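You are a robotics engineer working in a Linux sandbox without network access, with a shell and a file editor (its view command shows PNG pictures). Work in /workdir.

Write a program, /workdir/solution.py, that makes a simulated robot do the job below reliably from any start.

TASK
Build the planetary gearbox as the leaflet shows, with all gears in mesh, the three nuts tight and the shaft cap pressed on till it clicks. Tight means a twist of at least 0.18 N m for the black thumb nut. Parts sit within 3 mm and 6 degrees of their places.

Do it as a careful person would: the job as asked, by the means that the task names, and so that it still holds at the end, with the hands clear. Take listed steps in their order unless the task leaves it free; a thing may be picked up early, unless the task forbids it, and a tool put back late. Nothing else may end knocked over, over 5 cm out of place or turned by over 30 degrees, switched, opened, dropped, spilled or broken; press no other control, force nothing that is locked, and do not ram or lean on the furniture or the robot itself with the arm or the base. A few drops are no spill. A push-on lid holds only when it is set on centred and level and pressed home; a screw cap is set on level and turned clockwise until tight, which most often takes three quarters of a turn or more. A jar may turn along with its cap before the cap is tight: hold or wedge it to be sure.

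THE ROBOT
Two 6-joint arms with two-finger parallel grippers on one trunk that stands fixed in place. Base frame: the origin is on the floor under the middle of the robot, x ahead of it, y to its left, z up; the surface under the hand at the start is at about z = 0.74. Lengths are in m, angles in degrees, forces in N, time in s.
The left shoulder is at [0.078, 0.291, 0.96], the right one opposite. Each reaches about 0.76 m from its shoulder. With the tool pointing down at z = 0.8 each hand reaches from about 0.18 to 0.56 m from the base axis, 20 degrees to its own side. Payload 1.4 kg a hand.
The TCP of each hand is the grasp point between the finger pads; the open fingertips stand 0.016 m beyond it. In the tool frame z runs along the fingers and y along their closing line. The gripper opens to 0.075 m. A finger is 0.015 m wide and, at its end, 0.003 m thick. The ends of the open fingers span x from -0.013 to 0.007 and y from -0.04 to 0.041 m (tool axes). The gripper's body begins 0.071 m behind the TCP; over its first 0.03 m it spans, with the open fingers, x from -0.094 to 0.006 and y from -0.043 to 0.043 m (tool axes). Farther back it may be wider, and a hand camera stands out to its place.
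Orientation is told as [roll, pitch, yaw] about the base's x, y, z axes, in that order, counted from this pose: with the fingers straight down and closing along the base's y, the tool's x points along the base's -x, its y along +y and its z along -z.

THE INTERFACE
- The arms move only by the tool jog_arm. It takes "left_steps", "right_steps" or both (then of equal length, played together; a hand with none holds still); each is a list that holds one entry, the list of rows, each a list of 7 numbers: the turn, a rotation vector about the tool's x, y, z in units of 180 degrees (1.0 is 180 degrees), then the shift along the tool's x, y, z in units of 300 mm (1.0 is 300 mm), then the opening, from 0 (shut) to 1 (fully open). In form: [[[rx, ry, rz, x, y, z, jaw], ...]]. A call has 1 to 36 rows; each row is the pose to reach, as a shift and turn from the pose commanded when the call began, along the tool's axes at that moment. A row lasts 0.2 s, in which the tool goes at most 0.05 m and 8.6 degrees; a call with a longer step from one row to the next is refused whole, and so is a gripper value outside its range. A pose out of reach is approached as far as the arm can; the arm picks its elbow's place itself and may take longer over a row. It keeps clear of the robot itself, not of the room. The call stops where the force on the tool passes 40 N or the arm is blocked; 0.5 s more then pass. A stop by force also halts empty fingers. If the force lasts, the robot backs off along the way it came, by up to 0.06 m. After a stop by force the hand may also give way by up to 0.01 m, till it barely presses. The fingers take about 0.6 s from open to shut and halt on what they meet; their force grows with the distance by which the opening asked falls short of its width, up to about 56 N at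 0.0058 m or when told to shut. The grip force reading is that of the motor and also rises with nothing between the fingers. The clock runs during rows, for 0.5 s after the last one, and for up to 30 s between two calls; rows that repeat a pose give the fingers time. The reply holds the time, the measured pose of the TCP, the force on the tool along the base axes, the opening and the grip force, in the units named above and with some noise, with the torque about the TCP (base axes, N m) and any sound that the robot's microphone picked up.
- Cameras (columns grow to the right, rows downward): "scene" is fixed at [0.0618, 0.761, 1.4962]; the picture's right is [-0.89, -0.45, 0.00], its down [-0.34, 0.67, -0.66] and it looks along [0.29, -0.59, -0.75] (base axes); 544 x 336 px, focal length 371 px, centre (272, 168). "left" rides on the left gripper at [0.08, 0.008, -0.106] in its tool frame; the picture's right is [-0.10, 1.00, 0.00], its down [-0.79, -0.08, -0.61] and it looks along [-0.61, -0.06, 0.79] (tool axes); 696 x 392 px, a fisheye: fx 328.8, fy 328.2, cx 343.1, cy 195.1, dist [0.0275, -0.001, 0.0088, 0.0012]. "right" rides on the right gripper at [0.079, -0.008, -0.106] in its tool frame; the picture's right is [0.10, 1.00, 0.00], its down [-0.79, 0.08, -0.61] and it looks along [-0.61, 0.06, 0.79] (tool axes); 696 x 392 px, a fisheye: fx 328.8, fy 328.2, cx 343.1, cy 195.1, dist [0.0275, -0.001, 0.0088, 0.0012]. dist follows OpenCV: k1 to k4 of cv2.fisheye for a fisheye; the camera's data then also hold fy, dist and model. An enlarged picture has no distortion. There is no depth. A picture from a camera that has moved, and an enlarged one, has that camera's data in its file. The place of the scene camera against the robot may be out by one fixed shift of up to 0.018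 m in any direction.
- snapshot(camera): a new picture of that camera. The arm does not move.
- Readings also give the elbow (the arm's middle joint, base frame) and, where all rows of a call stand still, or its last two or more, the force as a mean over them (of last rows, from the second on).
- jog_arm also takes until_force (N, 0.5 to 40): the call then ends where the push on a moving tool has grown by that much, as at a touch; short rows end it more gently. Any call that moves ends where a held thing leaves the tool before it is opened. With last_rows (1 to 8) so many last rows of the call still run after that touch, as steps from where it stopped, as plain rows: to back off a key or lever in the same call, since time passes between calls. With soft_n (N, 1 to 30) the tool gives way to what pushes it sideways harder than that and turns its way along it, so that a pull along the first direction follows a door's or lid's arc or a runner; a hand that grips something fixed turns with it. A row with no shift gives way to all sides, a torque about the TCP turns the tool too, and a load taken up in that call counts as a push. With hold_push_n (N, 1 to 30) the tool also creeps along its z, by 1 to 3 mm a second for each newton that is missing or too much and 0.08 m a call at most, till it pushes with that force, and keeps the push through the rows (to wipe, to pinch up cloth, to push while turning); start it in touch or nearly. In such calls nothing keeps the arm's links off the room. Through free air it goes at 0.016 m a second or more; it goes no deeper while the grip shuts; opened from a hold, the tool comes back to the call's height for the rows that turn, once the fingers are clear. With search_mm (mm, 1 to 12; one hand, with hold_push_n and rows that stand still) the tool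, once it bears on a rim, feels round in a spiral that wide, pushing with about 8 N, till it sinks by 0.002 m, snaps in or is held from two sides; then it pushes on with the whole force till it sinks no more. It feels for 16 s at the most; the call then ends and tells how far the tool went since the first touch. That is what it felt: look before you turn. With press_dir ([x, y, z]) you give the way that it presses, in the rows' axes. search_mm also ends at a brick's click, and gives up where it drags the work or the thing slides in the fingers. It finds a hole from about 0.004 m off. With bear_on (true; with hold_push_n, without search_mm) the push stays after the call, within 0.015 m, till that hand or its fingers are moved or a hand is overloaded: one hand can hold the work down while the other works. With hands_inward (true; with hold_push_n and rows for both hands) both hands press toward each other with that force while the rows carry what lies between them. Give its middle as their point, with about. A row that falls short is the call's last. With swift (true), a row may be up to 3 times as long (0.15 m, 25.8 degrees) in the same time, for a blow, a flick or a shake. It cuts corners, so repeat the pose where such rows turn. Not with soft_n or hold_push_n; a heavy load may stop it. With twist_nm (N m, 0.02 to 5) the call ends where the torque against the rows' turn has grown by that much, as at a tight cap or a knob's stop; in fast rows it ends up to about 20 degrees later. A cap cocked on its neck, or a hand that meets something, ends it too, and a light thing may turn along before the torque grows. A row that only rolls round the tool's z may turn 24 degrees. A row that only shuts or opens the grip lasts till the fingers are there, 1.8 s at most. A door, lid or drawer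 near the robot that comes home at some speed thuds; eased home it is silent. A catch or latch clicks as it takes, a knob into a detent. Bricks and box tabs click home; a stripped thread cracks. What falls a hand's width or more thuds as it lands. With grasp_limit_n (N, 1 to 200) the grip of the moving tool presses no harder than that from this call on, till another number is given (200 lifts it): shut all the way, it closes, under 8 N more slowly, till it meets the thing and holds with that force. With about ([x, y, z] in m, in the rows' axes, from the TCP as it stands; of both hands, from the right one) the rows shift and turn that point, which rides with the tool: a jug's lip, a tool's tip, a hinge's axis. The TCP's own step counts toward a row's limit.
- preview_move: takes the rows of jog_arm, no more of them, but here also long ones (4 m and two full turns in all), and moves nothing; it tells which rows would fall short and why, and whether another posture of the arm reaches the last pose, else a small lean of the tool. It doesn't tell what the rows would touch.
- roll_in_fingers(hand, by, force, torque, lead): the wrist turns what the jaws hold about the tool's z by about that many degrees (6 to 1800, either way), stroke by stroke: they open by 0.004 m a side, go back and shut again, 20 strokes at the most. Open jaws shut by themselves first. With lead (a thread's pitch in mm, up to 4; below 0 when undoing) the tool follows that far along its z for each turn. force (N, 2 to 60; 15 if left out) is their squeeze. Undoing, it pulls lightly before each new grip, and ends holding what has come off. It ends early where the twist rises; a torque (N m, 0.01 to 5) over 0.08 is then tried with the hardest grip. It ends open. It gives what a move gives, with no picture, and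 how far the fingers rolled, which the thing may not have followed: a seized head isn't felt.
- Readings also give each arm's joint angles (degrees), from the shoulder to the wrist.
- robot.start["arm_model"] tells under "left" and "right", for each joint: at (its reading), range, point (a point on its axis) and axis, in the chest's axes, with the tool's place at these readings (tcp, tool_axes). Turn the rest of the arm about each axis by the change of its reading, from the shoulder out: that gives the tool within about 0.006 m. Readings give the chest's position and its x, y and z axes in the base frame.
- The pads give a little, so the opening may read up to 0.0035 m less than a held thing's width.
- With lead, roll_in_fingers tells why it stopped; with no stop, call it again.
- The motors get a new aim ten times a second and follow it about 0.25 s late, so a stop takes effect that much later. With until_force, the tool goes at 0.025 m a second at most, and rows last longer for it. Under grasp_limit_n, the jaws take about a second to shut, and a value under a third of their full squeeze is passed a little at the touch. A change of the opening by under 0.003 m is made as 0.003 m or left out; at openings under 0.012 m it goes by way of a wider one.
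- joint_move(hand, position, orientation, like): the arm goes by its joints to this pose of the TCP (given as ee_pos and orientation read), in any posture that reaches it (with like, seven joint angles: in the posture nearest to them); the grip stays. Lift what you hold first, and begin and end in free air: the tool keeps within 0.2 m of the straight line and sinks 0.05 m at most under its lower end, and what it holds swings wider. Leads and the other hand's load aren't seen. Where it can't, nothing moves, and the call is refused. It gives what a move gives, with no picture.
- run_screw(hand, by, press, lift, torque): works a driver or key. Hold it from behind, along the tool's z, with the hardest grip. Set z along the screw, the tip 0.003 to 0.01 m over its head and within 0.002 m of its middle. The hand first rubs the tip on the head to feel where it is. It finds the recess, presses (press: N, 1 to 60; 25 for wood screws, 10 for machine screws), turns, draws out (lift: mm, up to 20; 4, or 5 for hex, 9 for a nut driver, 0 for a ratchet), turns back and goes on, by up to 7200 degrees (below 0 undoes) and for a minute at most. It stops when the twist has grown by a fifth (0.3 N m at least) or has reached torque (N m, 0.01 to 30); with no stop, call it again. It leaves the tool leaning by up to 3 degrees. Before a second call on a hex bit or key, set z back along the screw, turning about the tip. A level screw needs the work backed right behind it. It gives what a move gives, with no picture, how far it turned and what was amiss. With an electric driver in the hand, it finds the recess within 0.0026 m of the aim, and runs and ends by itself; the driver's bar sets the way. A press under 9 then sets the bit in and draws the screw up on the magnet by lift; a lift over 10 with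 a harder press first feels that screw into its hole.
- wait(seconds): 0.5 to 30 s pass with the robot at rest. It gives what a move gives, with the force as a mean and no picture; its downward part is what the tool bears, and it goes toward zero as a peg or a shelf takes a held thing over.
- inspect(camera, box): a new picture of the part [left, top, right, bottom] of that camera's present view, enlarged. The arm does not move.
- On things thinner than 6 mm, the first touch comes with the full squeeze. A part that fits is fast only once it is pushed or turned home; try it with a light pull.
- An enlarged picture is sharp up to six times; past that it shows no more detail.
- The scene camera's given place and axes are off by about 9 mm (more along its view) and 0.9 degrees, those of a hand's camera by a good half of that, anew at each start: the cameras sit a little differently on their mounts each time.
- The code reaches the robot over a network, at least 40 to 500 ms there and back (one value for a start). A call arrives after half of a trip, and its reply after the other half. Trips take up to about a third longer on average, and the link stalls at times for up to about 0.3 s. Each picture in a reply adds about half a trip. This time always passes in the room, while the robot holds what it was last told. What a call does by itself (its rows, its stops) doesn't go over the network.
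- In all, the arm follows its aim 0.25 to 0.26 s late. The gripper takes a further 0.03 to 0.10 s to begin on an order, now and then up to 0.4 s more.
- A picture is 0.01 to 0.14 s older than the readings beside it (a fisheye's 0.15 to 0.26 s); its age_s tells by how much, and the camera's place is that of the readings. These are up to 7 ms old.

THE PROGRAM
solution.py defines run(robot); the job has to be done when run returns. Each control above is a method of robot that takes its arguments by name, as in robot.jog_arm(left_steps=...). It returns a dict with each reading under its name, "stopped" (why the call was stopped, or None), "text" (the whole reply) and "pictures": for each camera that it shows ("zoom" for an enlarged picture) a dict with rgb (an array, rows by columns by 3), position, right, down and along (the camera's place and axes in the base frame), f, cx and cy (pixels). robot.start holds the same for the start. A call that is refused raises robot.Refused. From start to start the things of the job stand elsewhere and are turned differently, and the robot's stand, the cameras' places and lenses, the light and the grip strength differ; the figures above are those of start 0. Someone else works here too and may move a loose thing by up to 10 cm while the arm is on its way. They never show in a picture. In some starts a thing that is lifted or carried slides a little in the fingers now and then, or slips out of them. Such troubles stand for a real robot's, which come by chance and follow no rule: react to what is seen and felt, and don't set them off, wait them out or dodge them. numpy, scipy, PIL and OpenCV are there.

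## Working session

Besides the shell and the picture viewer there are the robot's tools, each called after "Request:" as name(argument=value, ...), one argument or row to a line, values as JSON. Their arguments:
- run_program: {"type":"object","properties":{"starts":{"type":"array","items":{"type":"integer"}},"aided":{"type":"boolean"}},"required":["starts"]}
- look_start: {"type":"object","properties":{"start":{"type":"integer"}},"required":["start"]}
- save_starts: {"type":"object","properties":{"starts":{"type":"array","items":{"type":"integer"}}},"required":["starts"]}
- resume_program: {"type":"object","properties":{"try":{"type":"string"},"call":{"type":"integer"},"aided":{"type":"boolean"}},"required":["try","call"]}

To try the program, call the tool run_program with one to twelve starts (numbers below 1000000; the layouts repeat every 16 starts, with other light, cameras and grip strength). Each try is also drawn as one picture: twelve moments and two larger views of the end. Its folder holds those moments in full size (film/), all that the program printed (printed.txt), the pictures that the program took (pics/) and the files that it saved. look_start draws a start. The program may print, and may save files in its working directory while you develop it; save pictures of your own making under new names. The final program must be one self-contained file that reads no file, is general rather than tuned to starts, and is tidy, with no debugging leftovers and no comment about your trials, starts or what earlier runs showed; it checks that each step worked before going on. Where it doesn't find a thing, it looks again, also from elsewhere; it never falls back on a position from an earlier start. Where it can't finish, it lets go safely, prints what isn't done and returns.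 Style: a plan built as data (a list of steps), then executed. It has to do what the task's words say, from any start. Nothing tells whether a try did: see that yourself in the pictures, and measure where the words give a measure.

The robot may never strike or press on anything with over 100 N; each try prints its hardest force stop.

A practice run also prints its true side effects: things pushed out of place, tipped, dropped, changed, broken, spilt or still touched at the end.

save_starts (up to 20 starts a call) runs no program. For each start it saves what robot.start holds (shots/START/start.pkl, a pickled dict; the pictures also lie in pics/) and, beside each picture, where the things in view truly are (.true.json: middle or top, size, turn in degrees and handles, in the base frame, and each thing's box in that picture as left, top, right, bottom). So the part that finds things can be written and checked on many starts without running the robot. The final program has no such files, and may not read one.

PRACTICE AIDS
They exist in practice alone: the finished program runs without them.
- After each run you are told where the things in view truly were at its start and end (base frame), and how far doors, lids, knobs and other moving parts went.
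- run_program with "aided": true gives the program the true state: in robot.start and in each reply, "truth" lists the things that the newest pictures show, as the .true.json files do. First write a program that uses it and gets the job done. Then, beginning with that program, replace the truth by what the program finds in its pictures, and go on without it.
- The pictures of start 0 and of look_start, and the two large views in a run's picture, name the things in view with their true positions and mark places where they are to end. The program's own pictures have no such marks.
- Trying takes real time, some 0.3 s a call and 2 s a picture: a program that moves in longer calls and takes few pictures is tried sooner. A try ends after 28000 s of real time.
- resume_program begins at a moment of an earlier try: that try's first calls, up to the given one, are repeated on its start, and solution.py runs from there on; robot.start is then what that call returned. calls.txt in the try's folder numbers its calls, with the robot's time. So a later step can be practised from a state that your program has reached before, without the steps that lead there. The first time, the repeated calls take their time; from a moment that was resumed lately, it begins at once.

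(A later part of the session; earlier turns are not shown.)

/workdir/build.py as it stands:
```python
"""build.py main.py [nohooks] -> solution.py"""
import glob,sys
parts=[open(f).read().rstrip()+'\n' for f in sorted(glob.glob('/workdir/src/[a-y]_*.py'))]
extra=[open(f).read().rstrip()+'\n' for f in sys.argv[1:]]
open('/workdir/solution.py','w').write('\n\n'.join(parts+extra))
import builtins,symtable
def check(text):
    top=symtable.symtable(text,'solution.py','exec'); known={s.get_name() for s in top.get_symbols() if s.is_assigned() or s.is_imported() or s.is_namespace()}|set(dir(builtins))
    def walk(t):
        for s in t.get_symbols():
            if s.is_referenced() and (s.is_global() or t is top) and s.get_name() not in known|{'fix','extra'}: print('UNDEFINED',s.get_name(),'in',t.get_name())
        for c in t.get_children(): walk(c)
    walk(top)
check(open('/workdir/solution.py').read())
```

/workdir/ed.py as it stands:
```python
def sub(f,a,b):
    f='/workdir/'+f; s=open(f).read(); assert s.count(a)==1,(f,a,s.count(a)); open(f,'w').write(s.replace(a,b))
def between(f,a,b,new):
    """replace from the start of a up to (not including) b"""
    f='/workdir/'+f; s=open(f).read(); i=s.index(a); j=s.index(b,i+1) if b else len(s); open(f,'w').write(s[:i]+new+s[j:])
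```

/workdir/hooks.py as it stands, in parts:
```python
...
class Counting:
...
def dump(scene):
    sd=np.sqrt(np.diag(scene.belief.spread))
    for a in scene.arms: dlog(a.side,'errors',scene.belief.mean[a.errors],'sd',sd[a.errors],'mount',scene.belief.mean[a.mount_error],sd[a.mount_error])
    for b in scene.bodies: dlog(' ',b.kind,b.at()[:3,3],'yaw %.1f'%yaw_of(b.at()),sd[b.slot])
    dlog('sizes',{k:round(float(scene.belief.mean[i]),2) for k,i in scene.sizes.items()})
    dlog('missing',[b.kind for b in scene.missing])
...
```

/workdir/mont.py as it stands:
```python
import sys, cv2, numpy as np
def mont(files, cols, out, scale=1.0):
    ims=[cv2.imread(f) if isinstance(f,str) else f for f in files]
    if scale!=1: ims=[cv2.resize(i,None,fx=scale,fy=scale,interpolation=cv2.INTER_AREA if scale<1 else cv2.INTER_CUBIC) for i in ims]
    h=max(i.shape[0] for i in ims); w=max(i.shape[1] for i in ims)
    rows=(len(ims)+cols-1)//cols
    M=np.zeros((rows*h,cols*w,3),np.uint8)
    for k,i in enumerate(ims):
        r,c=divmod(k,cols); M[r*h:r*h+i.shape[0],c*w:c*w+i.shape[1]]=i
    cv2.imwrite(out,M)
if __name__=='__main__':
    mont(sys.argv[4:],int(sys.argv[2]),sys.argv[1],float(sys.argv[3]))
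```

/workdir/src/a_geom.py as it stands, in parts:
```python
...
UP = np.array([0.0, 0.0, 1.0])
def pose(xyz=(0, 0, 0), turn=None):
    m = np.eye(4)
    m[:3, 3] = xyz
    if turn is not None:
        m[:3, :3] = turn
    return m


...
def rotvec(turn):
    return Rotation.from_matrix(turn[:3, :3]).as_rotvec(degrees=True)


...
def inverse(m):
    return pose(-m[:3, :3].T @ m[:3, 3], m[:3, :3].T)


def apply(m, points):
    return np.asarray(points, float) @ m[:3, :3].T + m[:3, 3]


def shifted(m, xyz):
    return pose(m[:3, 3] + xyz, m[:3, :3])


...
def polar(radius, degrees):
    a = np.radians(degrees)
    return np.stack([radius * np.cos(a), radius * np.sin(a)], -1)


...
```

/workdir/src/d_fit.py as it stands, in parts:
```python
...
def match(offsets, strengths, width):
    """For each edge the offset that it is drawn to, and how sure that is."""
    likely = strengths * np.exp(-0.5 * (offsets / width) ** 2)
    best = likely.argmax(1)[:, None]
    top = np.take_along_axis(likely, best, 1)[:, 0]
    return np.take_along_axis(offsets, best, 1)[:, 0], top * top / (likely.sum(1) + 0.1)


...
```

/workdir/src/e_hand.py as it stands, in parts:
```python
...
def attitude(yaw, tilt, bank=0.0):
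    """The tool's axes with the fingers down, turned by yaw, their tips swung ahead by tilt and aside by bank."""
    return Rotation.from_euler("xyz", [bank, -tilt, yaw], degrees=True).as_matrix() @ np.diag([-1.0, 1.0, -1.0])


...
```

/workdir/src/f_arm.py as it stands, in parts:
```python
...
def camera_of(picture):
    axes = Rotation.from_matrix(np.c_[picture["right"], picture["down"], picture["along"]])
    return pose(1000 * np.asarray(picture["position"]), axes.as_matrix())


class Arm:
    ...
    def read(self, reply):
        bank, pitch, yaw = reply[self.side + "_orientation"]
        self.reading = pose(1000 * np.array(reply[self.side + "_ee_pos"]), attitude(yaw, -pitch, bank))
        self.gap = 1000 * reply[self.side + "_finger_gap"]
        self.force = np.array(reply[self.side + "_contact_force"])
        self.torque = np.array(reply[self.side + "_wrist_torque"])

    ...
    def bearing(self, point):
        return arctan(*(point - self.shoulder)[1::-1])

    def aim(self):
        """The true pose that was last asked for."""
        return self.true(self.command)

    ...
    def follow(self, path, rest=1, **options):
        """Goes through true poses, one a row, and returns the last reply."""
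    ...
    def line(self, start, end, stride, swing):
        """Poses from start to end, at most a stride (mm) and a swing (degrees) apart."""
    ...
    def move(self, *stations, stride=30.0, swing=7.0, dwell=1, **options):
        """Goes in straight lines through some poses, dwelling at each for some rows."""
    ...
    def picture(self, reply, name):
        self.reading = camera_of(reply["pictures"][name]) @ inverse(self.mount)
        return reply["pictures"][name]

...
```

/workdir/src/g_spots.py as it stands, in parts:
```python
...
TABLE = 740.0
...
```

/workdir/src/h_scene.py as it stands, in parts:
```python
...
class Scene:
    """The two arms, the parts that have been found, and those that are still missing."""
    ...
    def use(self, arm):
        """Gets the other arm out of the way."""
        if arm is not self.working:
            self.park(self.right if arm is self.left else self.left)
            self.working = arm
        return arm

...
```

Request:
run_program(
  starts=[17],
)

```text
start 17: the program ran to its end; ended at 229 s after 133 calls; force stops 0; side effects: none; picture: runs/024_start17/film.png
truly, at the start (base frame, m): gearbox base middle [0.427, 0.047, 0.795], turned -104.0 degrees; red planet carrier middle [0.292, 0.272, 0.758], turned -84.0 degrees; yellow planet carrier middle [0.462, 0.268, 0.767], turned -109.0 degrees; ring gear middle [0.32, 0.43, 0.758], turned -122.0 degrees; planet gear middle [0.287, -0.11, 0.753], turned -90.0 degrees; planet gear middle [0.287, -0.178, 0.753], turned -73.0 degrees; planet gear middle [0.287, -0.246, 0.753], turned -56.0 degrees; ring gear middle [0.47, 0.433, 0.758], turned -94.0 degrees; planet gear middle [0.355, -0.114, 0.753], turned -81.0 degrees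; planet gear middle [0.355, -0.182, 0.753], turned -64.0 degrees; planet gear middle [0.355, -0.25, 0.753], turned -47.0 degrees; sun gear middle [0.29, -0.32, 0.767], turned -90.0 degrees; gearbox bridge middle [0.462, -0.285, 0.748], turned -82.0 degrees; crank handle middle [0.515, -0.128, 0.76], turned 121.0 degrees; white spacer middle [0.359, 0.337, 0.749], turned -94.0 degrees; white spacer middle [0.377, 0.287, 0.749], turned -94.0 degrees
truly, at the end (base frame, m): gearbox base middle [0.321, 0.047, 0.795], turned -105.0 degrees; red planet carrier middle [0.292, 0.272, 0.758], turned -84.0 degrees; yellow planet carrier middle [0.462, 0.268, 0.767], turned -109.0 degrees; ring gear middle [0.32, 0.43, 0.758], turned -122.0 degrees; planet gear middle [0.287, -0.11, 0.753], turned -90.0 degrees; planet gear middle [0.287, -0.178, 0.753], turned -73.0 degrees; planet gear middle [0.287, -0.246, 0.753], turned -56.0 degrees; ring gear middle [0.47, 0.433, 0.758], turned -94.0 degrees; planet gear middle [0.355, -0.114, 0.753], turned -81.0 degrees; planet gear middle [0.355, -0.182, 0.753], turned -64.0 degrees; planet gear middle [0.355, -0.25, 0.753], turned -47.0 degrees; sun gear middle [0.29, -0.32, 0.767], turned -90.0 degrees; gearbox bridge middle [0.462, -0.285, 0.748], turned -82.0 degrees; crank handle middle [0.515, -0.128, 0.76], turned 121.0 degrees; white spacer middle [0.359, 0.337, 0.749], turned -94.0 degrees; white spacer middle [0.377, 0.287, 0.749], turned -94.0 degrees
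time: 208.3
left_ee_pos: [0.2635, 0.4399, 0.965]
left_orientation: [0.9, 0.3, 28.3]
left_contact_force: [-0.7, 0.3, 0.1]
left_mean force: [-0.46, -0.6, 0.01]
left_wrist_torque: [0.01, -0.01, 0.03]
left_finger_gap: 0.0157
left_finger_force: 0.1
left_joint angles: [-33.1, 4.3, 0.0, 103.6, 72.3, 90.9, -4.8]
left_elbow: [0.093, 0.322, 1.223]
right_ee_pos: [0.3273, 0.0351, 0.8593]
right_orientation: [-1.1, -6.6, 46.6]
right_contact_force: [-1.7, -2.1, 22.2]
right_mean force: [-1.51, -2.33, 23.5]
right_wrist_torque: [0.27, -0.14, -0.03]
right_finger_gap: 0.0178
right_finger_force: 57.2
right_joint angles: [51.6, 42.4, 0.0, 73.2, 57.9, 91.6, 5.0]
right_elbow: [0.183, -0.145, 1.155]
right joints allow a turn about the tool's z of: [110.0, -120.0]
chest position: [-0.0001, -0.0001, 0.9599]
chest axes: [[1.0, 0.0, 0.0003], [0.0, 1.0, 0.0001], [-0.0003, -0.0001, 1.0]] {'stopped': None, 'time': 208.3, 'left_ee_pos': [0.2635, 0.4399, 0.965], 'left_orientation': [0.9, 0.3, 28.3], 'left_contact_force': [-0.7, 0.3, 0.1], 'left_mean force': [-0.46, -0.6, 0.01], 'left_wrist_torque': [0.01, -0.01, 0.03], 'left_finger_gap': 0.0157, 'left_finger_force': 0.1, 'left_joint angles': [-33.1, 4.3, 0.0, 103.6, 72.3, 90.9, -4.8], 'left_elbow': [0.093, 0.322, 1.223], 'right_ee_pos': [0.3273, 0.0351, 0.8593], 'right_orientation': [-1.1, -6.6, 46.6], 'right_contact_force': [-1.7, -2.1, 22.2], 'right_mean force': [-1.51, -2.33, 23.5], 'right_wrist_torque': [0.27, -0.14, -0.03], 'right_finger_gap': 0.0178, 'right_finger_force': 57.2, 'right_joint angles': [51.6, 42.4, 0.0, 73.2, 57.9, 91.6, 5.0], 'right_elbow': [0.183, -0.145, 1.155], "right joints allow a turn about the tool's z of": [110.0, -120.0], 'chest position': [-0.0001, -0.0001, 0.9599], 'chest axes': [[1.0, 0.0, 0.0003], [0.0, 1.0, 0.0001], [-0.0003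, -0.0001, 1.0]]}
seated 0
```

```bash
cd /workdir; sed -n '/WAY/,$p' runs/024_start17/dev.txt | grep -v " lag " | sed -e "s/\['right joints.*//" | cut -c1-220 | head -90; ls runs/024_start17/fits | grep cap | tail -12
```

```text
[85 150s] WAY right 10 0.5729943491554217
[86 155s]    jog_arm left 14  [263.2 439.9 965. ] [0.9, 0.2, 28.3] F [-2.6, -1.9, -1.4] T [0.0, -0.06, 0.0] gap 15.7 0.2 
[87 159s]    jog_arm right 16  [ 511.9 -234.   797.8] [-1.1, -6.4, 3.3] F [-0.6, 0.8, -0.1] T [0.01, -0.03, -0.04] gap 33.2 0.1 
[88 159s] fit 81 r cap score 0.72 n 213 d [-0.06 -0.77  0.48  0.07  0.41  0.41] at [ 519.76 -230.63  741.67] yaw 2.2 (0.1s)
[89 162s]    jog_arm right 8  [ 512.4 -233.4  763.2] [-1.1, -5.9, 3.7] F [0.1, 0.8, 1.5] T [-0.03, 0.02, 0.03] gap 33.2 0.0 
[90 163s]    jog_arm right 1  [ 512.6 -233.4  762.6] [-1.1, -5.9, 3.7] F [0.4, 0.6, 0.7] T [-0.02, 0.01, 0.0] gap 17.8 57.0 
[91 167s]    jog_arm right 13  [ 510.8 -233.7  881.6] [-1.1, -5.6, 3.8] F [2.0, 0.2, -1.1] T [-0.01, -0.04, -0.04] gap 17.8 56.9 
[92 171s]    jog_arm right 18  [330.8  36.  886.5] [-0.6, -6.2, 47.2] F [0.5, -0.9, 1.2] T [-0.03, 0.02, 0.01] gap 17.8 56.9 
[93 171s] fit 82 r base score 0.88 n 970 d [-0.91 -0.73  0.54  0.12  0.08 -0.17] at [326.1   47.51 739.89] yaw -14.5 (0.3s)
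[93 171s] fit 83 r cap score 0.90 n 124 d [ 0.96  0.09 -0.67  0.27 -0.01  0.04] at [328.94  48.98 862.22] yaw 45.8 (0.0s)
[93 171s] miss [ 2.02 -0.42  8.22  0.07  0.03  0.24]
[94 174s]    jog_arm right 6  [328.   34.2 878.9] [-0.6, -6.0, 47.2] F [2.0, 1.4, 0.6] T [-0.02, 0.05, 0.0] gap 17.8 56.7 
[95 174s] fit 84 r base score 0.87 n 973 d [-0.65  0.4  -0.02  0.05 -0.03  0.06] at [326.27  48.16 739.51] yaw -14.4 (0.1s)
[95 174s] fit 85 r cap score 0.92 n 123 d [ 0.38  0.03 -0.47  0.16 -0.03  0.12] at [326.55  46.6  854.21] yaw 45.9 (0.1s)
[95 174s] miss [-1.05 -0.66 -0.02  0.15  0.2   0.31]
[96 176s]    jog_arm right 4  [327.9  34.2 878.8] [-0.6, -6.0, 47.2] F [2.1, 1.8, 0.7] T [-0.03, 0.03, 0.01] gap 17.8 57.1 
[97 176s] fit 86 r base score 0.88 n 973 d [ 0.    0.12 -0.05  0.03 -0.02  0.  ] at [326.56  47.87 739.49] yaw -14.4 (0.1s)
[97 176s] fit 87 r cap score 0.91 n 123 d [ 0.27  0.02 -0.35  0.09  0.1   0.14] at [326.53  46.61 854.13] yaw 46.0 (0.0s)
[97 176s] miss [-0.98 -0.67 -0.18  0.2   0.27  0.44]
[98 179s]    jog_arm right 4  [328.   35.2 878.4] [-0.7, -6.2, 46.8] F [2.3, 3.3, 0.1] T [-0.01, 0.07, 0.02] gap 17.8 57.5 
[99 179s] fit 88 r base score 0.87 n 963 d [-0.32  0.14  0.21  0.03 -0.03  0.04] at [326.22  47.97 739.76] yaw -14.4 (0.1s)
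[99 179s] fit 89 r cap score 0.91 n 123 d [ 0.18  0.02 -0.23  0.06 -0.03  0.08] at [326.47  47.37 853.64] yaw 45.7 (0.0s)
[99 179s] miss [-0.28 -0.24 -0.8   0.22  0.05  0.14]
[101 182s]    jog_arm right 5  [326.9  36.1 875.4] [-0.7, -6.3, 46.9] F [1.0, 0.2, 1.1] T [0.02, 0.02, 0.0] gap 17.8 56.8 
[101 182s] H 10 [ 0.21  2.   10.31  0.23 -0.03  0.17] ["right joints allow a turn about the tool's z of: [110.0, -120.0]", 'chest position: [0.0001, -0.0, 0.9599]', 'chest axes: [[1.0, 0.0, 0.0], [0.0, 1.0, 0.0], [0.0, 0
[102 183s]    jog_arm right 5  [326.8  35.8 873.6] [-0.7, -6.3, 46.8] F [1.4, 1.5, 0.9] T [0.0, 0.04, 0.02] gap 17.8 56.5 
[102 183s] H 8 [-0.08  1.88  8.54  0.24 -0.03  0.07] ["right joints allow a turn about the tool's z of: [110.0, -120.0]", 'chest position: [0.0001, -0.0, 0.9599]', 'chest axes: [[1.0, 0.0, 0.0], [0.0, 1.0, 0.0], [0.0, 0.
[103 185s]    jog_arm right 5  [327.4  35.4 871.4] [-0.7, -6.4, 46.8] F [-0.6, -0.4, 1.2] T [0.0, 0.02, 0.02] gap 17.8 57.2 
[103 185s] H 6 [ 0.08  1.16  6.41  0.24 -0.13  0.07] ["right joints allow a turn about the tool's z of: [110.0, -120.0]", 'chest position: [0.0001, -0.0, 0.9599]', 'chest axes: [[1.0, 0.0, 0.0], [0.0, 1.0, 0.0], [0.0, 0.
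[104 187s]    jog_arm right 5  [327.5  35.8 869.1] [-1.0, -6.4, 46.5] F [0.2, -0.2, 0.9] T [0.0, 0.0, -0.02] gap 17.8 56.9 
[104 187s] H 4 [ 0.42  1.3   4.1  -0.02 -0.14 -0.27] ["right joints allow a turn about the tool's z of: [110.0, -120.0]", 'chest position: [0.0001, -0.0, 0.9599]', 'chest axes: [[1.0, 0.0, 0.0], [0.0, 1.0, 0.0], [0.0, 0.
[105 187s] fit 90 r base score 0.88 n 953 d [-0.25 -0.07 -0.2  -0.    0.01  0.03] at [326.05  47.77 739.4 ] yaw -14.4 (0.1s)
[105 187s] fit 91 r cap score 0.92 n 123 d [ 0.15  0.01 -0.2   0.1   0.04 -0.03] at [326.24  47.78 844.38] yaw 45.4 (0.0s)
[105 187s] SEEN [-0.05  0.15  3.93  0.01 -0.17 -0.26]
[106 189s]    jog_arm right 5  [327.5  35.6 867.4] [-1.0, -6.5, 46.5] F [0.6, 0.2, 1.2] T [0.0, 0.05, -0.02] gap 17.8 57.1 
[106 189s] H 2 [ 0.54  1.02  2.46  0.01 -0.25 -0.32] ["right joints allow a turn about the tool's z of: [110.0, -120.0]", 'chest position: [0.0001, -0.0, 0.9599]', 'chest axes: [[1.0, 0.0, 0.0], [0.0, 1.0, 0.0], [0.0, 0.
[107 191s]    jog_arm right 5  [327.7  35.6 866.5] [-1.0, -6.5, 46.5] F [0.3, -0.5, 1.5] T [0.0, 0.0, -0.02] gap 17.8 56.7 
[107 191s] H 0 [ 0.66  0.9   1.57  0.01 -0.25 -0.32] ["right joints allow a turn about the tool's z of: [110.0, -120.0]", 'chest position: [0.0001, -0.0, 0.9599]', 'chest axes: [[1.0, 0.0, 0.0], [0.0, 1.0, 0.0], [0.0, 0.
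[108 193s]    jog_arm right 5  [328.   35.5 863.7] [-1.0, -6.5, 46.5] F [-1.3, -2.2, 0.7] T [0.0, 0.01, 0.01] gap 17.8 56.5 
[108 193s] H -2 [ 0.77  0.59 -1.23  0.01 -0.25 -0.31] ["right joints allow a turn about the tool's z of: [110.0, -120.0]", 'chest position: [0.0001, -0.0, 0.9599]', 'chest axes: [[1.0, 0.0, 0.0], [0.0, 1.0, 0.0], [0.0, 0
[109 193s] fit 92 r base score 0.88 n 949 d [ 0.17 -0.18 -0.33  0.    0.02 -0.04] at [326.33  47.52 739.27] yaw -14.4 (0.1s)
[109 193s] fit 93 r cap score 0.92 n 123 d [ 0.07  0.01 -0.11  0.05  0.05 -0.  ] at [326.34  47.79 839.06] yaw 45.3 (0.0s)
[109 193s] SEEN [ 0.13  0.18 -1.45  0.06 -0.27 -0.25]
[110 195s]    jog_arm right 5  [327.8  35.6 863.3] [-1.0, -6.5, 46.5] F [0.0, 1.2, 4.5] T [-0.01, 0.05, -0.01] gap 17.8 56.9 
[110 195s] H -4 [ 0.83  1.06 -1.51  0.04 -0.25 -0.27] ["right joints allow a turn about the tool's z of: [110.0, -120.0]", 'chest position: [0.0001, -0.0, 0.9599]', 'chest axes: [[1.0, 0.0, 0.0], [0.0, 1.0, 0.0], [0.0, 0
[111 197s]    jog_arm right 4  [327.6  35.6 862.8] [-1.0, -6.5, 46.5] F [3.3, 3.3, 7.4] T [0.0, -0.02, 0.04] gap 17.8 56.7 
[111 197s] H -6 [ 0.67  1.21 -2.03  0.04 -0.25 -0.28] ["right joints allow a turn about the tool's z of: [110.0, -120.0]", 'chest position: [0.0, -0.0, 0.9599]', 'chest axes: [[1.0, 0.0, 0.0001], [0.0, 1.0, 0.0], [-0.000
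[112 199s]    jog_arm right 4  [327.9  35.2 861.5] [-1.0, -6.8, 46.5] F [2.2, 2.8, 9.1] T [0.04, 0.05, -0.02] gap 17.8 56.5 heard: snap
[112 199s] H -8 [ 0.67  0.69 -3.22  0.04 -0.54 -0.27] ['chest position: [0.0, -0.0, 0.9599]', 'chest axes: [[1.0, 0.0, 0.0001], [0.0, 1.0, 0.0], [-0.0001, 0.0, 1.0]]', 'heard: snap']
[113 199s] fit 94 r base score 0.89 n 944 d [-0.42 -0.57 -1.04 -0.11  0.09 -0.01] at [325.7   47.19 738.54] yaw -14.4 (0.1s)
[113 199s] fit 95 r cap score 0.92 n 123 d [ 0.06  0.01 -0.13  0.03  0.09 -0.02] at [326.67  48.03 837.49] yaw 45.3 (0.0s)
[113 199s] SEEN [ 0.62  0.12 -2.93  0.06 -0.6  -0.24]
[114 201s]    jog_arm right 5  [327.2  35.4 861.1] [-1.0, -6.8, 46.6] F [3.3, 3.0, 13.2] T [0.06, 0.04, 0.03] gap 17.8 57.3 
[114 201s] H -10 [ 0.86  1.31 -3.03  0.05 -0.63 -0.18] ["right joints allow a turn about the tool's z of: [110.0, -120.0]", 'chest position: [0.0, -0.0, 0.9599]', 'chest axes: [[1.0, 0.0, 0.0001], [0.0, 1.0, 0.0], [-0.00
[115 203s]    jog_arm right 4  [327.7  35.1 860.7] [-1.0, -6.8, 46.5] F [-0.8, -1.2, 13.6] T [0.12, -0.01, -0.01] gap 17.8 56.8 
[115 203s] H -12 [ 0.94  0.72 -3.49  0.05 -0.61 -0.28] ["right joints allow a turn about the tool's z of: [110.0, -120.0]", 'chest position: [0.0, -0.0, 0.9599]', 'chest axes: [[1.0, 0.0, 0.0002], [0.0, 1.0, 0.0], [-0.00
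[116 204s]    jog_arm right 4  [327.8  35.1 860.3] [-1.0, -6.8, 46.5] F [1.6, 1.4, 17.7] T [0.1, -0.02, -0.01] gap 17.8 56.4 
[116 204s] H -14 [ 0.95  0.64 -3.95  0.05 -0.6  -0.28] ["right joints allow a turn about the tool's z of: [110.0, -120.0]", 'chest position: [-0.0001, -0.0, 0.9599]', 'chest axes: [[1.0, 0.0, 0.0002], [0.0, 1.0, 0.0], [-
[117 204s] fit 96 r base score 0.89 n 943 d [-0.21 -0.62 -1.38 -0.16  0.08 -0.02] at [325.81  47.01 738.12] yaw -14.4 (0.1s)
[117 204s] fit 97 r cap score 0.93 n 123 d [ 0.03  0.01 -0.08  0.04  0.07 -0.01] at [326.79  48.13 837.21] yaw 45.3 (0.1s)
[117 204s] SEEN [ 0.77  0.15 -3.15  0.06 -0.73 -0.25]
[118 207s]    jog_arm right 5  [327.4  35.  859.6] [-1.0, -6.8, 46.5] F [-2.3, -3.3, 20.2] T [0.21, -0.07, 0.03] gap 17.8 57.0 
[118 207s] H -16 [ 1.02  0.97 -3.88  0.08 -0.71 -0.27] ["right joints allow a turn about the tool's z of: [110.0, -120.0]", 'chest position: [-0.0001, -0.0, 0.9599]', 'chest axes: [[1.0, 0.0, 0.0002], [0.0, 1.0, 0.0001],
[119 208s]    jog_arm right 4  [327.3  35.1 859.3] [-1.1, -6.6, 46.6] F [-1.7, -2.1, 22.2] T [0.27, -0.14, -0.03] gap 17.8 57.2 
[119 208s] H -18 [ 0.85  1.09 -4.4  -0.02 -0.49 -0.19] ["right joints allow a turn about the tool's z of: [110.0, -120.0]", 'chest position: [-0.0001, -0.0001, 0.9599]', 'chest axes: [[1.0, 0.0, 0.0003], [0.0, 1.0, 0.000
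[120 208s] fit 98 r base score 0.89 n 944 d [-0.52 -0.54 -1.78 -0.2   0.09  0.05] at [325.57  47.15 737.64] yaw -14.4 (0.1s)
[120 208s] fit 99 r cap score 0.95 n 123 d [-0.01  0.   -0.    0.05  0.13 -0.  ] at [326.75  48.32 836.86] yaw 45.3 (0.1s)
[120 208s] SEEN [ 0.86  0.23 -3.47  0.04 -0.69 -0.25]
[121 208s] fit 100 r base score 0.89 n 943 d [ 0.06  0.19 -0.68 -0.04 -0.   -0.  ] at [326.28  47.8  738.63] yaw -14.4 (0.1s)
[121 208s] fit 101 r cap score 0.94 n 123 d [-0.01  0.   -0.02  0.03  0.1  -0.01] at [326.78  48.36 837.06] yaw 45.3 (0.0s)
[121 208s] SEEN [ 0.79  0.2  -3.21  0.05 -0.68 -0.26]
[122 212s]    jog_arm right 7  [328.   35.6 861.8] [-1.1, -6.6, 46.6] F [-5.1, -5.3, 1.9] T [0.09, 0.07, 0.02] gap 17.8 56.2 
[123 213s]    jog_arm right 1  [327.7  35.7 860.2] [-1.1, -6.1, 46.6] F [-2.8, -3.0, -0.3] T [0.03, 0.02, 0.01] gap 25.9 0.1 
[124 215s]    jog_arm right 5  [327.   36.8 889.2] [-1.2, -6.2, 46.3] F [1.4, 1.0, -1.0] T [0.02, 0.01, 0.02] gap 25.9 0.1 
[125 217s]    jog_arm right 8  [307.5  20.2 912.1] [-1.2, -26.5, 53.9] F [1.9, 1.7, 0.1] T [-0.03, -0.01, -0.02] gap 25.9 0.1 
[126 217s] fit 102 r base score 0.87 n 691 d [-0.27  0.54  1.05  0.19  0.04  0.06] at [326.1   48.35 740.34] yaw -14.3 (0.2s)
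[126 217s] fit 103 r cap score 0.78 n 213 d [-1.08 -0.83 -1.7  -0.49 -0.1   0.03] at [327.05  48.17 837.86] yaw 45.5 (0.1s)
[127 217s] SEEN [ 1.61  0.04 -2.98 -0.38 -0.66 -0.21]
[128 222s]    jog_arm right 12  [330.1  -0.3 906. ] [2.4, -38.5, 101.7] F [0.3, -0.6, 0.9] T [-0.05, -0.02, 0.01] gap 25.9 0.1 
[129 222s] fit 104 r base score 0.91 n 551 d [ 1.26 -0.78 -0.13 -0.02  0.11 -0.14] at [327.17  46.48 739.22] yaw -14.4 (0.2s)
[129 222s] fit 105 r cap score 0.72 n 213 d [-0.46  0.9   0.2   0.18 -0.16 -0.05] at [326.75  48.82 837.6 ] yaw 45.5 (0.1s)
[130 222s] SEEN [ 0.64  0.1  -2.13 -0.26 -0.73 -0.25]
[131 228s]    jog_arm right 19  [291.2  42.6 907.6] [-5.6, -39.0, 6.7] F [-1.5, -3.2, -0.9] T [0.02, 0.02, 0.05] gap 25.9 0.0 
[132 228s] fit 106 r base score 0.85 n 622 d [-0.59  0.53  0.37 -0.   -0.04  0.01] at [326.09  48.05 739.64] yaw -14.3 (0.2s)
[132 228s] fit 107 r cap score 0.68 n 216 d [ 1.4  -1.65 -0.99  0.43  0.26 -0.14] at [329.09  47.83 837.19] yaw 45.3 (0.1s)
[133 228s] SEEN [ 0.48 -0.07 -1.92 -0.07 -0.63 -0.38]
[133 228s] left errors [ 4.61  1.61  0.37  0.19 -0.8   0.25  0.09  0.84 -0.03 -0.37  0.45 -1.49  0.68  0.37] sd [3.09 3.05 1.91 0.14 0.19 0.36 0.27 0.23 0.39 0.36 0.17 0.4  0.23 0.6 ] mount [ 2.61 -1.21 -2.27  0.1  -0.15
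[133 228s] right errors [-10.17  -5.01   1.85  -0.08  -0.69   0.26   0.04   0.77   0.13  -4.26  -0.68   1.98   0.51   0.95] sd [3.1  2.98 1.45 0.13 0.18 0.34 0.27 0.21 0.28 0.26 0.11 0.37 0.16 0.28] mount [-1.99 -1.58  9
[133 228s]   bridge [ 454.61 -287.07  742.09] yaw 8.2 [3.13 2.73 0.69 0.13 0.12 0.33]
[133 228s]   crank [ 530.2  -141.4   742.12] yaw 121.5 [2.78 3.   0.71 0.16 0.15 0.38]
0085_c95_cap_0.92.jpg
0087_c97_cap_0.91.jpg
0089_c99_cap_0.91.jpg
0091_c105_cap_0.92.jpg
0093_c109_cap_0.92.jpg
0095_c113_cap_0.92.jpg
0097_c117_cap_0.93.jpg
0099_c120_cap_0.95.jpg
0101_c121_cap_0.94.jpg
0103_c126_cap_0.78.jpg
0105_c129_cap_0.72.jpg
0107_c132_cap_0.68.jpg
```

```bash
cd /workdir && f=runs/024_start17/fits; python mont.py v/m.png 3 0.6 $f/0081*.jpg $f/0089*.jpg $f/0099*.jpg $f/0103*.jpg $f/0105*.jpg $f/0107*.jpg; ls runs/024_start17/pics | tail -8
```

```text
156_zoom.json
156_zoom.png
157_zoom.json
157_zoom.png
159_zoom.json
159_zoom.png
160_zoom.json
160_zoom.png
```

View /workdir/v/m.png

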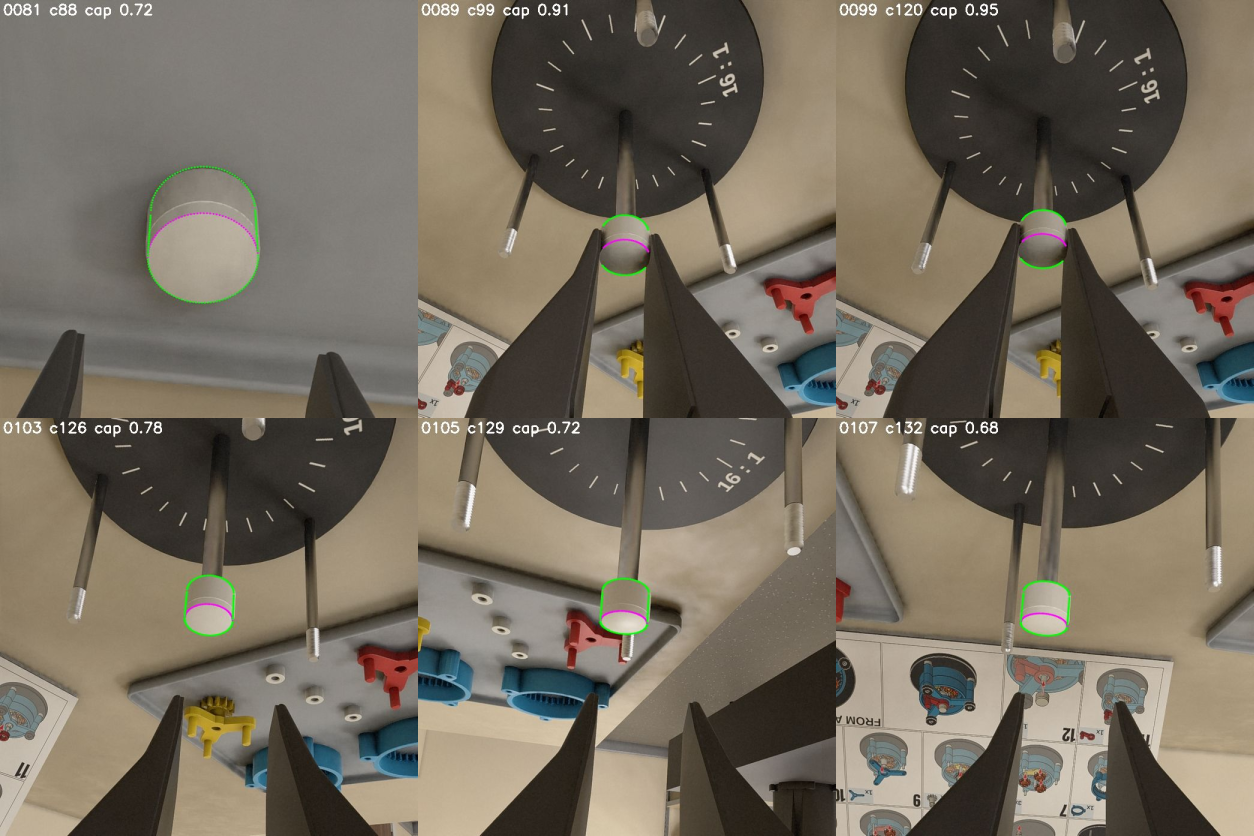

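```bash
cd /workdir
cat > t11.py <<'EOF'
exec(open('load.py').read())
import json,glob,re
np.set_printoptions(precision=2,suppress=True,linewidth=170)
run='runs/024_start17'
calls=open(run+'/calls.txt').read().split('\n')
fs=sorted(glob.glob(run+'/pics/*.json'))
print(fs[:6]); print(json.load(open(fs[-8])))
log=open(run+'/dev.txt').read().split('\n')
moves={}
for l in log:
    m=re.match(r'\[(\d+) \d+s\]\s+jog_arm (\w+) \d+ .*?\[\s*([-\d. ]+)\] \[([-\d., ]+)\] F',l)
    if m: moves[int(m[1])]=(m[2],np.array(m[3].split(),float),eval('['+m[4]+']'))
looks=[int(c.split()[0]) for c in calls if 'inspect' in c or 'snapshot' in c]
fs=[f for f in fs if '000_' not in f]
print(len(looks),len(fs))
for c,f in zip(looks,fs):
    if c-1 in moves:
        side,p,(b,pi,y)=moves[c-1]; j=json.load(open(f))
        if 'zoom' in f: cam=np.array(j['position'])*1000
        else: cam=np.array(j['position'])*1000
        R=pose(p,attitude(y,-pi,b)); 
        print(c,side,f[-12:],apply(inverse(R),cam),j.get('age_s'))
EOF
python t11.py | tail -60
```

```text
['runs/024_start17/pics/000_left.json', 'runs/024_start17/pics/000_right.json', 'runs/024_start17/pics/000_scene.json', 'runs/024_start17/pics/005_zoom.json', 'runs/024_start17/pics/007_right.json', 'runs/024_start17/pics/008_zoom.json']
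{'position': [0.2699, -0.0354, 0.9558], 'right': [-0.7867, 0.6166, -0.0298], 'down': [0.4257, 0.577, 0.6969], 'along': [0.447, 0.5356, -0.7164], 'f': 592.1, 'cx': 330.0, 'cy': 441.9, 'age_s': 0.225}
64 64
4 right 05_zoom.json [  78.39   -8.26 -106.56] 0.233
6 right 7_right.json [  78.16   -8.07 -105.93] 0.237
19 right 23_zoom.json [  78.76   -6.92 -106.62] 0.247
21 right 25_zoom.json [  78.36   -7.5  -106.11] 0.245
23 right 28_zoom.json [  78.95   -8.22 -105.95] 0.229
25 right 30_zoom.json [  79.6    -9.01 -106.14] 0.235
29 left 35_zoom.json [  80.27    7.41 -105.43] 0.235
31 left 38_left.json [  80.45    7.59 -105.78] 0.222
40 left 49_zoom.json [  79.6     6.94 -105.71] 0.222
42 left 51_zoom.json [  80.45    7.11 -106.02] 0.237
44 left 54_zoom.json [  80.81    8.22 -105.95] 0.241
46 left 56_zoom.json [  79.91    8.52 -105.4 ] 0.222
48 left 59_left.json [  80.26    7.45 -105.55] 0.244
51 left 63_zoom.json [  79.91    6.75 -105.86] 0.225
54 right 67_zoom.json [  78.84   -9.03 -106.24] 0.234
57 left 71_left.json [  80.36    7.32 -105.56] 0.224
61 right 6_right.json [  78.47   -8.11 -105.99] 0.235
64 left 80_left.json [  80.34    7.4  -106.03] 0.252
67 right 3_right.json [  78.73   -8.13 -106.26] 0.25
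74 left 92_left.json [  79.66    7.03 -105.69] 0.23
76 left 94_zoom.json [  79.33    7.09 -105.78] 0.25
85 left 05_zoom.json [  79.61    6.78 -105.48] 0.247
88 right 09_zoom.json [  78.36   -8.28 -106.06] 0.225
93 right 15_zoom.json [  78.58   -8.5  -106.73] 0.245
95 right 17_zoom.json [  78.62   -8.72 -106.32] 0.226
97 right 20_zoom.json [  78.54   -8.8  -106.41] 0.238
99 right 22_zoom.json [  78.91   -8.94 -106.34] 0.243
105 right 29_zoom.json [  79.01   -9.18 -106.23] 0.219
109 right 33_zoom.json [  79.06   -8.82 -106.1 ] 0.229
113 right 38_zoom.json [  78.83   -8.67 -106.15] 0.247
117 right 42_zoom.json [  78.95   -8.67 -106.36] 0.239
120 right 46_zoom.json [  78.97   -8.77 -106.13] 0.225
126 right 52_zoom.json [  79.31   -9.3  -106.3 ] 0.249
129 right 56_zoom.json [  79.86   -8.79 -106.92] 0.223
132 right 59_zoom.json [  78.77   -8.21 -105.7 ] 0.223
```

```bash
cd /workdir && cat >> t11.py <<'EOF'
for S in ('left','right'):
    A=[];B=[];rv=[]
    for c,f in zip(looks,fs):
        if c-1 in moves and moves[c-1][0]==S:
            side,p,(b,pi,y)=moves[c-1]; j=json.load(open(f)); R=attitude(y,-pi,b)
            A.append(np.c_[R,np.eye(3)]); B.append(np.array(j['position'])*1000-p)
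            if 'zoom' not in f: rv.append(R.T@np.c_[j['right'],j['down'],j['along']])
    A=np.vstack(A);B=np.concatenate(B); x=np.linalg.lstsq(A,B,rcond=None)[0]
    print(S,x,'res',(A@x-B).reshape(-1,3).std(0),np.abs(A@x-B).max())
    print([rotvec(rv[0].T@r) for r in rv])
EOF
python t11.py | tail -4
```

```text
left [  79.51    7.84 -106.52   -0.76   -0.47   -0.9 ] res [0.11 0.12 0.16] 0.27649619824344995
[array([ 0., -0., -0.]), array([ 0.  , -0.  ,  0.05]), array([-0.08,  0.05,  0.01]), array([ 0.03, -0.  , -0.02]), array([-0.09,  0.04, -0.  ])]
right [  79.47   -7.79 -106.57    1.15   -0.27   -0.22] res [0.16 0.2  0.17] 0.47828222140195464
[array([-0., -0.,  0.]), array([0.07, 0.  , 0.06]), array([ 0.06, -0.06,  0.04])]
```

```bash
cd /workdir && cat > e1.py <<'EOF'
from ed import *
sub('src/f_arm.py','''        self.reading = camera_of(reply["pictures"][name]) @ inverse(self.mount)
''','''        self.reading = pose(self.reading[:3, 3], (camera_of(reply["pictures"][name]) @ inverse(self.mount))[:3, :3])
''')
EOF
python e1.py
cat > m_wig.py <<'EOF'
def run(robot):
    robot=Counting(robot); shop=Scene(robot,['base']); out={}
    for arm in shop.arms:
        shop.use(arm)
        for P in ((400,100*arm.sign,TABLE+200),(330,-60*arm.sign,TABLE+200)):
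            P=np.array(P,float); b=arm.bearing(P); R=attitude(b,15); rad=np.r_[polar(1,b),0]; tan=np.r_[polar(1,b+90),0]
            G=pose(P,R)
            for name,wig in dict(plain=[],one=[a*tan for a in (6,-5,4,-3,2,-1)],two=[a*tan for a in np.repeat((5,-4,3,-2,1),2)],
                                 spiral=[np.r_[polar(r,90*k),0] for k,r in enumerate(np.linspace(7,1,10))]).items():
                for s in (1,-1):
                    arm.move(shifted(G,25*UP+50*s*tan),stride=30)
                    path=arm.line(arm.aim(),shifted(G,20*UP),30,7)+[shifted(G,w+UP*h) for w,h in zip(wig,np.linspace(18,4,len(wig)))]+[shifted(G,4*UP)]*(not wig)+[G]
                    arm.follow(path,rest=2); l1=arm.reading[:3,3]-P
                    arm.move(shifted(G,-8*UP),stride=2.5,rest=1); l2=arm.reading[:3,3]-P+8*UP
                    out.setdefault((arm.side,name),[]).append([l1@rad,l1@tan,l1[2],l2@rad,l2@tan,l2[2]])
    pickle.dump(out,open('wig.pkl','wb'))
EOF
python build.py hooks.py m_wig.py
```

```text
(no output)
```

Request:
run_program(
  starts=[16,18],
)

```text
start 16: the program ran to its end; ended at 191 s after 98 calls; force stops 0; side effects: none; picture: runs/025_start16/film.png
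truly, at the start (base frame, m): gearbox base middle [0.459, 0.153, 0.795], turned -80.0 degrees; red planet carrier middle [0.341, 0.321, 0.758], turned -81.0 degrees; yellow planet carrier middle [0.511, 0.327, 0.767], turned -106.0 degrees; ring gear middle [0.36, 0.48, 0.758], turned -119.0 degrees; planet gear middle [0.337, -0.01, 0.753], turned -90.0 degrees; planet gear middle [0.337, -0.078, 0.753], turned -73.0 degrees; planet gear middle [0.337, -0.146, 0.753], turned -56.0 degrees; ring gear middle [0.509, 0.492, 0.758], turned -91.0 degrees; planet gear middle [0.405, -0.014, 0.753], turned -81.0 degrees; planet gear middle [0.405, -0.082, 0.753], turned -64.0 degrees; planet gear middle [0.405, -0.15, 0.753], turned -47.0 degrees; sun gear middle [0.34, -0.22, 0.767], turned -90.0 degrees; gearbox bridge middle [0.512, -0.185, 0.748], turned -82.0 degrees; crank handle middle [0.551, -0.074, 0.76], turned -148.0 degrees; white spacer middle [0.404, 0.389, 0.749], turned -91.0 degrees; white spacer middle [0.425, 0.341, 0.749], turned -91.0 degrees
truly, at the end (base frame, m): gearbox base middle [0.459, 0.153, 0.795], turned -80.0 degrees; red planet carrier middle [0.341, 0.321, 0.758], turned -81.0 degrees; yellow planet carrier middle [0.511, 0.327, 0.767], turned -106.0 degrees; ring gear middle [0.36, 0.48, 0.758], turned -119.0 degrees; planet gear middle [0.337, -0.01, 0.753], turned -90.0 degrees; planet gear middle [0.337, -0.078, 0.753], turned -73.0 degrees; planet gear middle [0.337, -0.146, 0.753], turned -56.0 degrees; ring gear middle [0.509, 0.492, 0.758], turned -91.0 degrees; planet gear middle [0.405, -0.014, 0.753], turned -81.0 degrees; planet gear middle [0.405, -0.082, 0.753], turned -64.0 degrees; planet gear middle [0.405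, -0.15, 0.753], turned -47.0 degrees; sun gear middle [0.34, -0.22, 0.767], turned -90.0 degrees; gearbox bridge middle [0.512, -0.185, 0.748], turned -82.0 degrees; crank handle middle [0.551, -0.074, 0.76], turned -148.0 degrees; white spacer middle [0.404, 0.389, 0.749], turned -91.0 degrees; white spacer middle [0.425, 0.341, 0.749], turned -91.0 degrees

start 18: the program ran to its end; ended at 200 s after 98 calls; force stops 0; side effects: none; picture: runs/025_start18/film.png
truly, at the start (base frame, m): gearbox base middle [0.342, 0.106, 0.795], turned 15.0 degrees; red planet carrier middle [0.258, 0.319, 0.758], turned -80.0 degrees; yellow planet carrier middle [0.428, 0.326, 0.767], turned -105.0 degrees; ring gear middle [0.276, 0.479, 0.758], turned -118.0 degrees; planet gear middle [0.237, -0.06, 0.753], turned -90.0 degrees; planet gear middle [0.237, -0.128, 0.753], turned -73.0 degrees; planet gear middle [0.237, -0.196, 0.753], turned -56.0 degrees; ring gear middle [0.426, 0.491, 0.758], turned -90.0 degrees; planet gear middle [0.305, -0.064, 0.753], turned -81.0 degrees; planet gear middle [0.305, -0.132, 0.753], turned -64.0 degrees; planet gear middle [0.305, -0.2, 0.753], turned -47.0 degrees; sun gear middle [0.24, -0.27, 0.767], turned -90.0 degrees; gearbox bridge middle [0.412, -0.235, 0.748], turned -82.0 degrees; crank handle middle [0.44, -0.076, 0.76], turned -70.0 degrees; white spacer middle [0.321, 0.388, 0.749], turned -90.0 degrees; white spacer middle [0.342, 0.34, 0.749], turned -90.0 degrees
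truly, at the end (base frame, m): gearbox base middle [0.342, 0.106, 0.795], turned 15.0 degrees; red planet carrier middle [0.258, 0.319, 0.758], turned -80.0 degrees; yellow planet carrier middle [0.428, 0.326, 0.767], turned -105.0 degrees; ring gear middle [0.276, 0.479, 0.758], turned -118.0 degrees; planet gear middle [0.237, -0.06, 0.753], turned -90.0 degrees; planet gear middle [0.237, -0.128, 0.753], turned -73.0 degrees; planet gear middle [0.237, -0.196, 0.753], turned -56.0 degrees; ring gear middle [0.426, 0.491, 0.758], turned -90.0 degrees; planet gear middle [0.305, -0.064, 0.753], turned -81.0 degrees; planet gear middle [0.305, -0.132, 0.753], turned -64.0 degrees; planet gear middle [0.305, -0.2, 0.753], turned -47.0 degrees; sun gear middle [0.24, -0.27, 0.767], turned -90.0 degrees; gearbox bridge middle [0.412, -0.235, 0.748], turned -82.0 degrees; crank handle middle [0.44, -0.076, 0.76], turned -70.0 degrees; white spacer middle [0.321, 0.388, 0.749], turned -90.0 degrees; white spacer middle [0.342, 0.34, 0.749], turned -90.0 degrees
```

```bash
cd /workdir; python -c "
import pickle,numpy as np
np.set_printoptions(precision=1,suppress=True,linewidth=170)
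for r in (16,18):
    o=pickle.load(open(f'runs/025_start{r}/wig.pkl','rb'))
    for k,v in o.items():
        v=np.array(v); print(r,k,'rad',v[:,0],'tan',v[:,1],'z',v[:,2],'| rad',v[:,3],'tan',v[:,4])
"
```

```text
16 ('left', 'plain') rad [ 0.3 -1.6 -1.7 -1.5] tan [-1.1  0.4 -1.4  0.1] z [ 0.1  0.  -0.1  0. ] | rad [ 0.4 -0.3 -0.7 -1.9] tan [-1.2 -0.1 -1.3  0.2]
16 ('left', 'one') rad [-0.5 -1.4 -0.9 -2.2] tan [ 0.1 -0.2  0.   0.4] z [0.3 0.6 0.9 1.3] | rad [-0.1 -1.2 -1.2 -2.2] tan [-0.4 -0.1 -0.1 -0.4]
16 ('left', 'two') rad [-0.3 -1.  -1.4 -2.1] tan [-0.7  0.7 -1.  -0.8] z [ 1.5  1.5 -0.2  0.2] | rad [-1.3 -1.1 -1.3 -2.1] tan [-0.6  0.4 -0.3 -0.6]
16 ('left', 'spiral') rad [-0.3 -0.9 -2.9 -2.6] tan [ 0.9  1.1  0.5 -0.3] z [-0.4  0.3  2.  -0.1] | rad [-1.4 -0.7 -1.4 -2.1] tan [ 0.2  1.4  0.1 -1.1]
16 ('right', 'plain') rad [-1.2 -0.4 -2.3 -1.1] tan [1.7 1.3 0.3 2.2] z [1.8 0.1 0.1 0.9] | rad [-0.8 -1.3 -2.2 -1.7] tan [0.8 0.8 0.1 1.6]
16 ('right', 'one') rad [ 0.3 -1.9 -1.9 -1.8] tan [-0.3  0.7  1.2  0.4] z [ 0.5  0.9  0.6 -1.2] | rad [-0.9 -1.  -0.9 -2. ] tan [-0.1  0.8  1.   0.6]
16 ('right', 'two') rad [-2.7 -2.8 -2.  -2.5] tan [ 1.  -0.6  1.1  1. ] z [-0.7  0.5  0.3  0. ] | rad [-0.6 -1.1 -2.  -2. ] tan [ 0.9 -0.1  1.3  2. ]
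16 ('right', 'spiral') rad [-1.8 -2.4 -2.2 -2.7] tan [ 0.  -0.2 -0.1  1.5] z [ 0.  -0.4  0.2  0.5] | rad [-1.5 -0.9 -1.5 -3. ] tan [0.3 0.8 0.7 0.6]
18 ('left', 'plain') rad [-0.6 -0.3 -0.8 -0.5] tan [ 0.5 -0.1 -0.5  0.1] z [0.5 0.2 0.  0.7] | rad [-0.8 -0.5 -1.2 -1.6] tan [-0.1  0.5 -1.2  0.3]
18 ('left', 'one') rad [-0.1 -1.3 -2.  -2.5] tan [ 0.8 -0.4 -1.  -0.6] z [0.4 0.7 0.2 1.7] | rad [-0.9 -1.  -1.3 -1.6] tan [ 0.2 -0.2 -0.8 -0.4]
18 ('left', 'two') rad [-0.6 -0.6 -1.6 -2. ] tan [ 0.7  0.8 -0.1 -0.2] z [ 0.7  1.6 -0.3 -0.2] | rad [-0.5 -1.1 -2.3 -2.3] tan [ 0.4 -0.1 -0.  -0.6]
18 ('left', 'spiral') rad [-1.2 -1.4 -1.8 -2.8] tan [ 0.7  0.6 -0.5 -0.8] z [0.5 0.2 1.5 1. ] | rad [-0.4 -1.  -1.9 -2.6] tan [ 0.6  0.2 -1.3 -0.8]
18 ('right', 'plain') rad [-0.2 -1.6 -1.7 -2. ] tan [-0.6  2.2 -0.3  2.5] z [ 1.6 -0.8  0.9 -0.1] | rad [-0.2 -0.5 -1.2 -1.6] tan [-0.6  1.8 -1.   1.4]
18 ('right', 'one') rad [-0.4 -1.4 -2.5 -1.6] tan [ 0.9  0.6 -0.8  1.1] z [-0.3  0.3 -0.7 -0.1] | rad [-0.6 -1.4 -1.9 -1.8] tan [ 0.2  0.8 -0.2  1. ]
18 ('right', 'two') rad [-0.5 -0.1 -2.1 -2.1] tan [ 1.   0.2 -0.3  0.6] z [ 1.   0.8 -0.3  0.8] | rad [-1.  -1.1 -1.5 -1.9] tan [ 0.3  0.2  0.5 -0.2]
18 ('right', 'spiral') rad [-0.6 -1.5 -1.8 -2.4] tan [-0.1  0.2  0.2  0.5] z [1.4 1.5 0.6 0.6] | rad [-0.6 -1.5 -1.4 -2.5] tan [-0.   0.4  0.4  0.4]
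```

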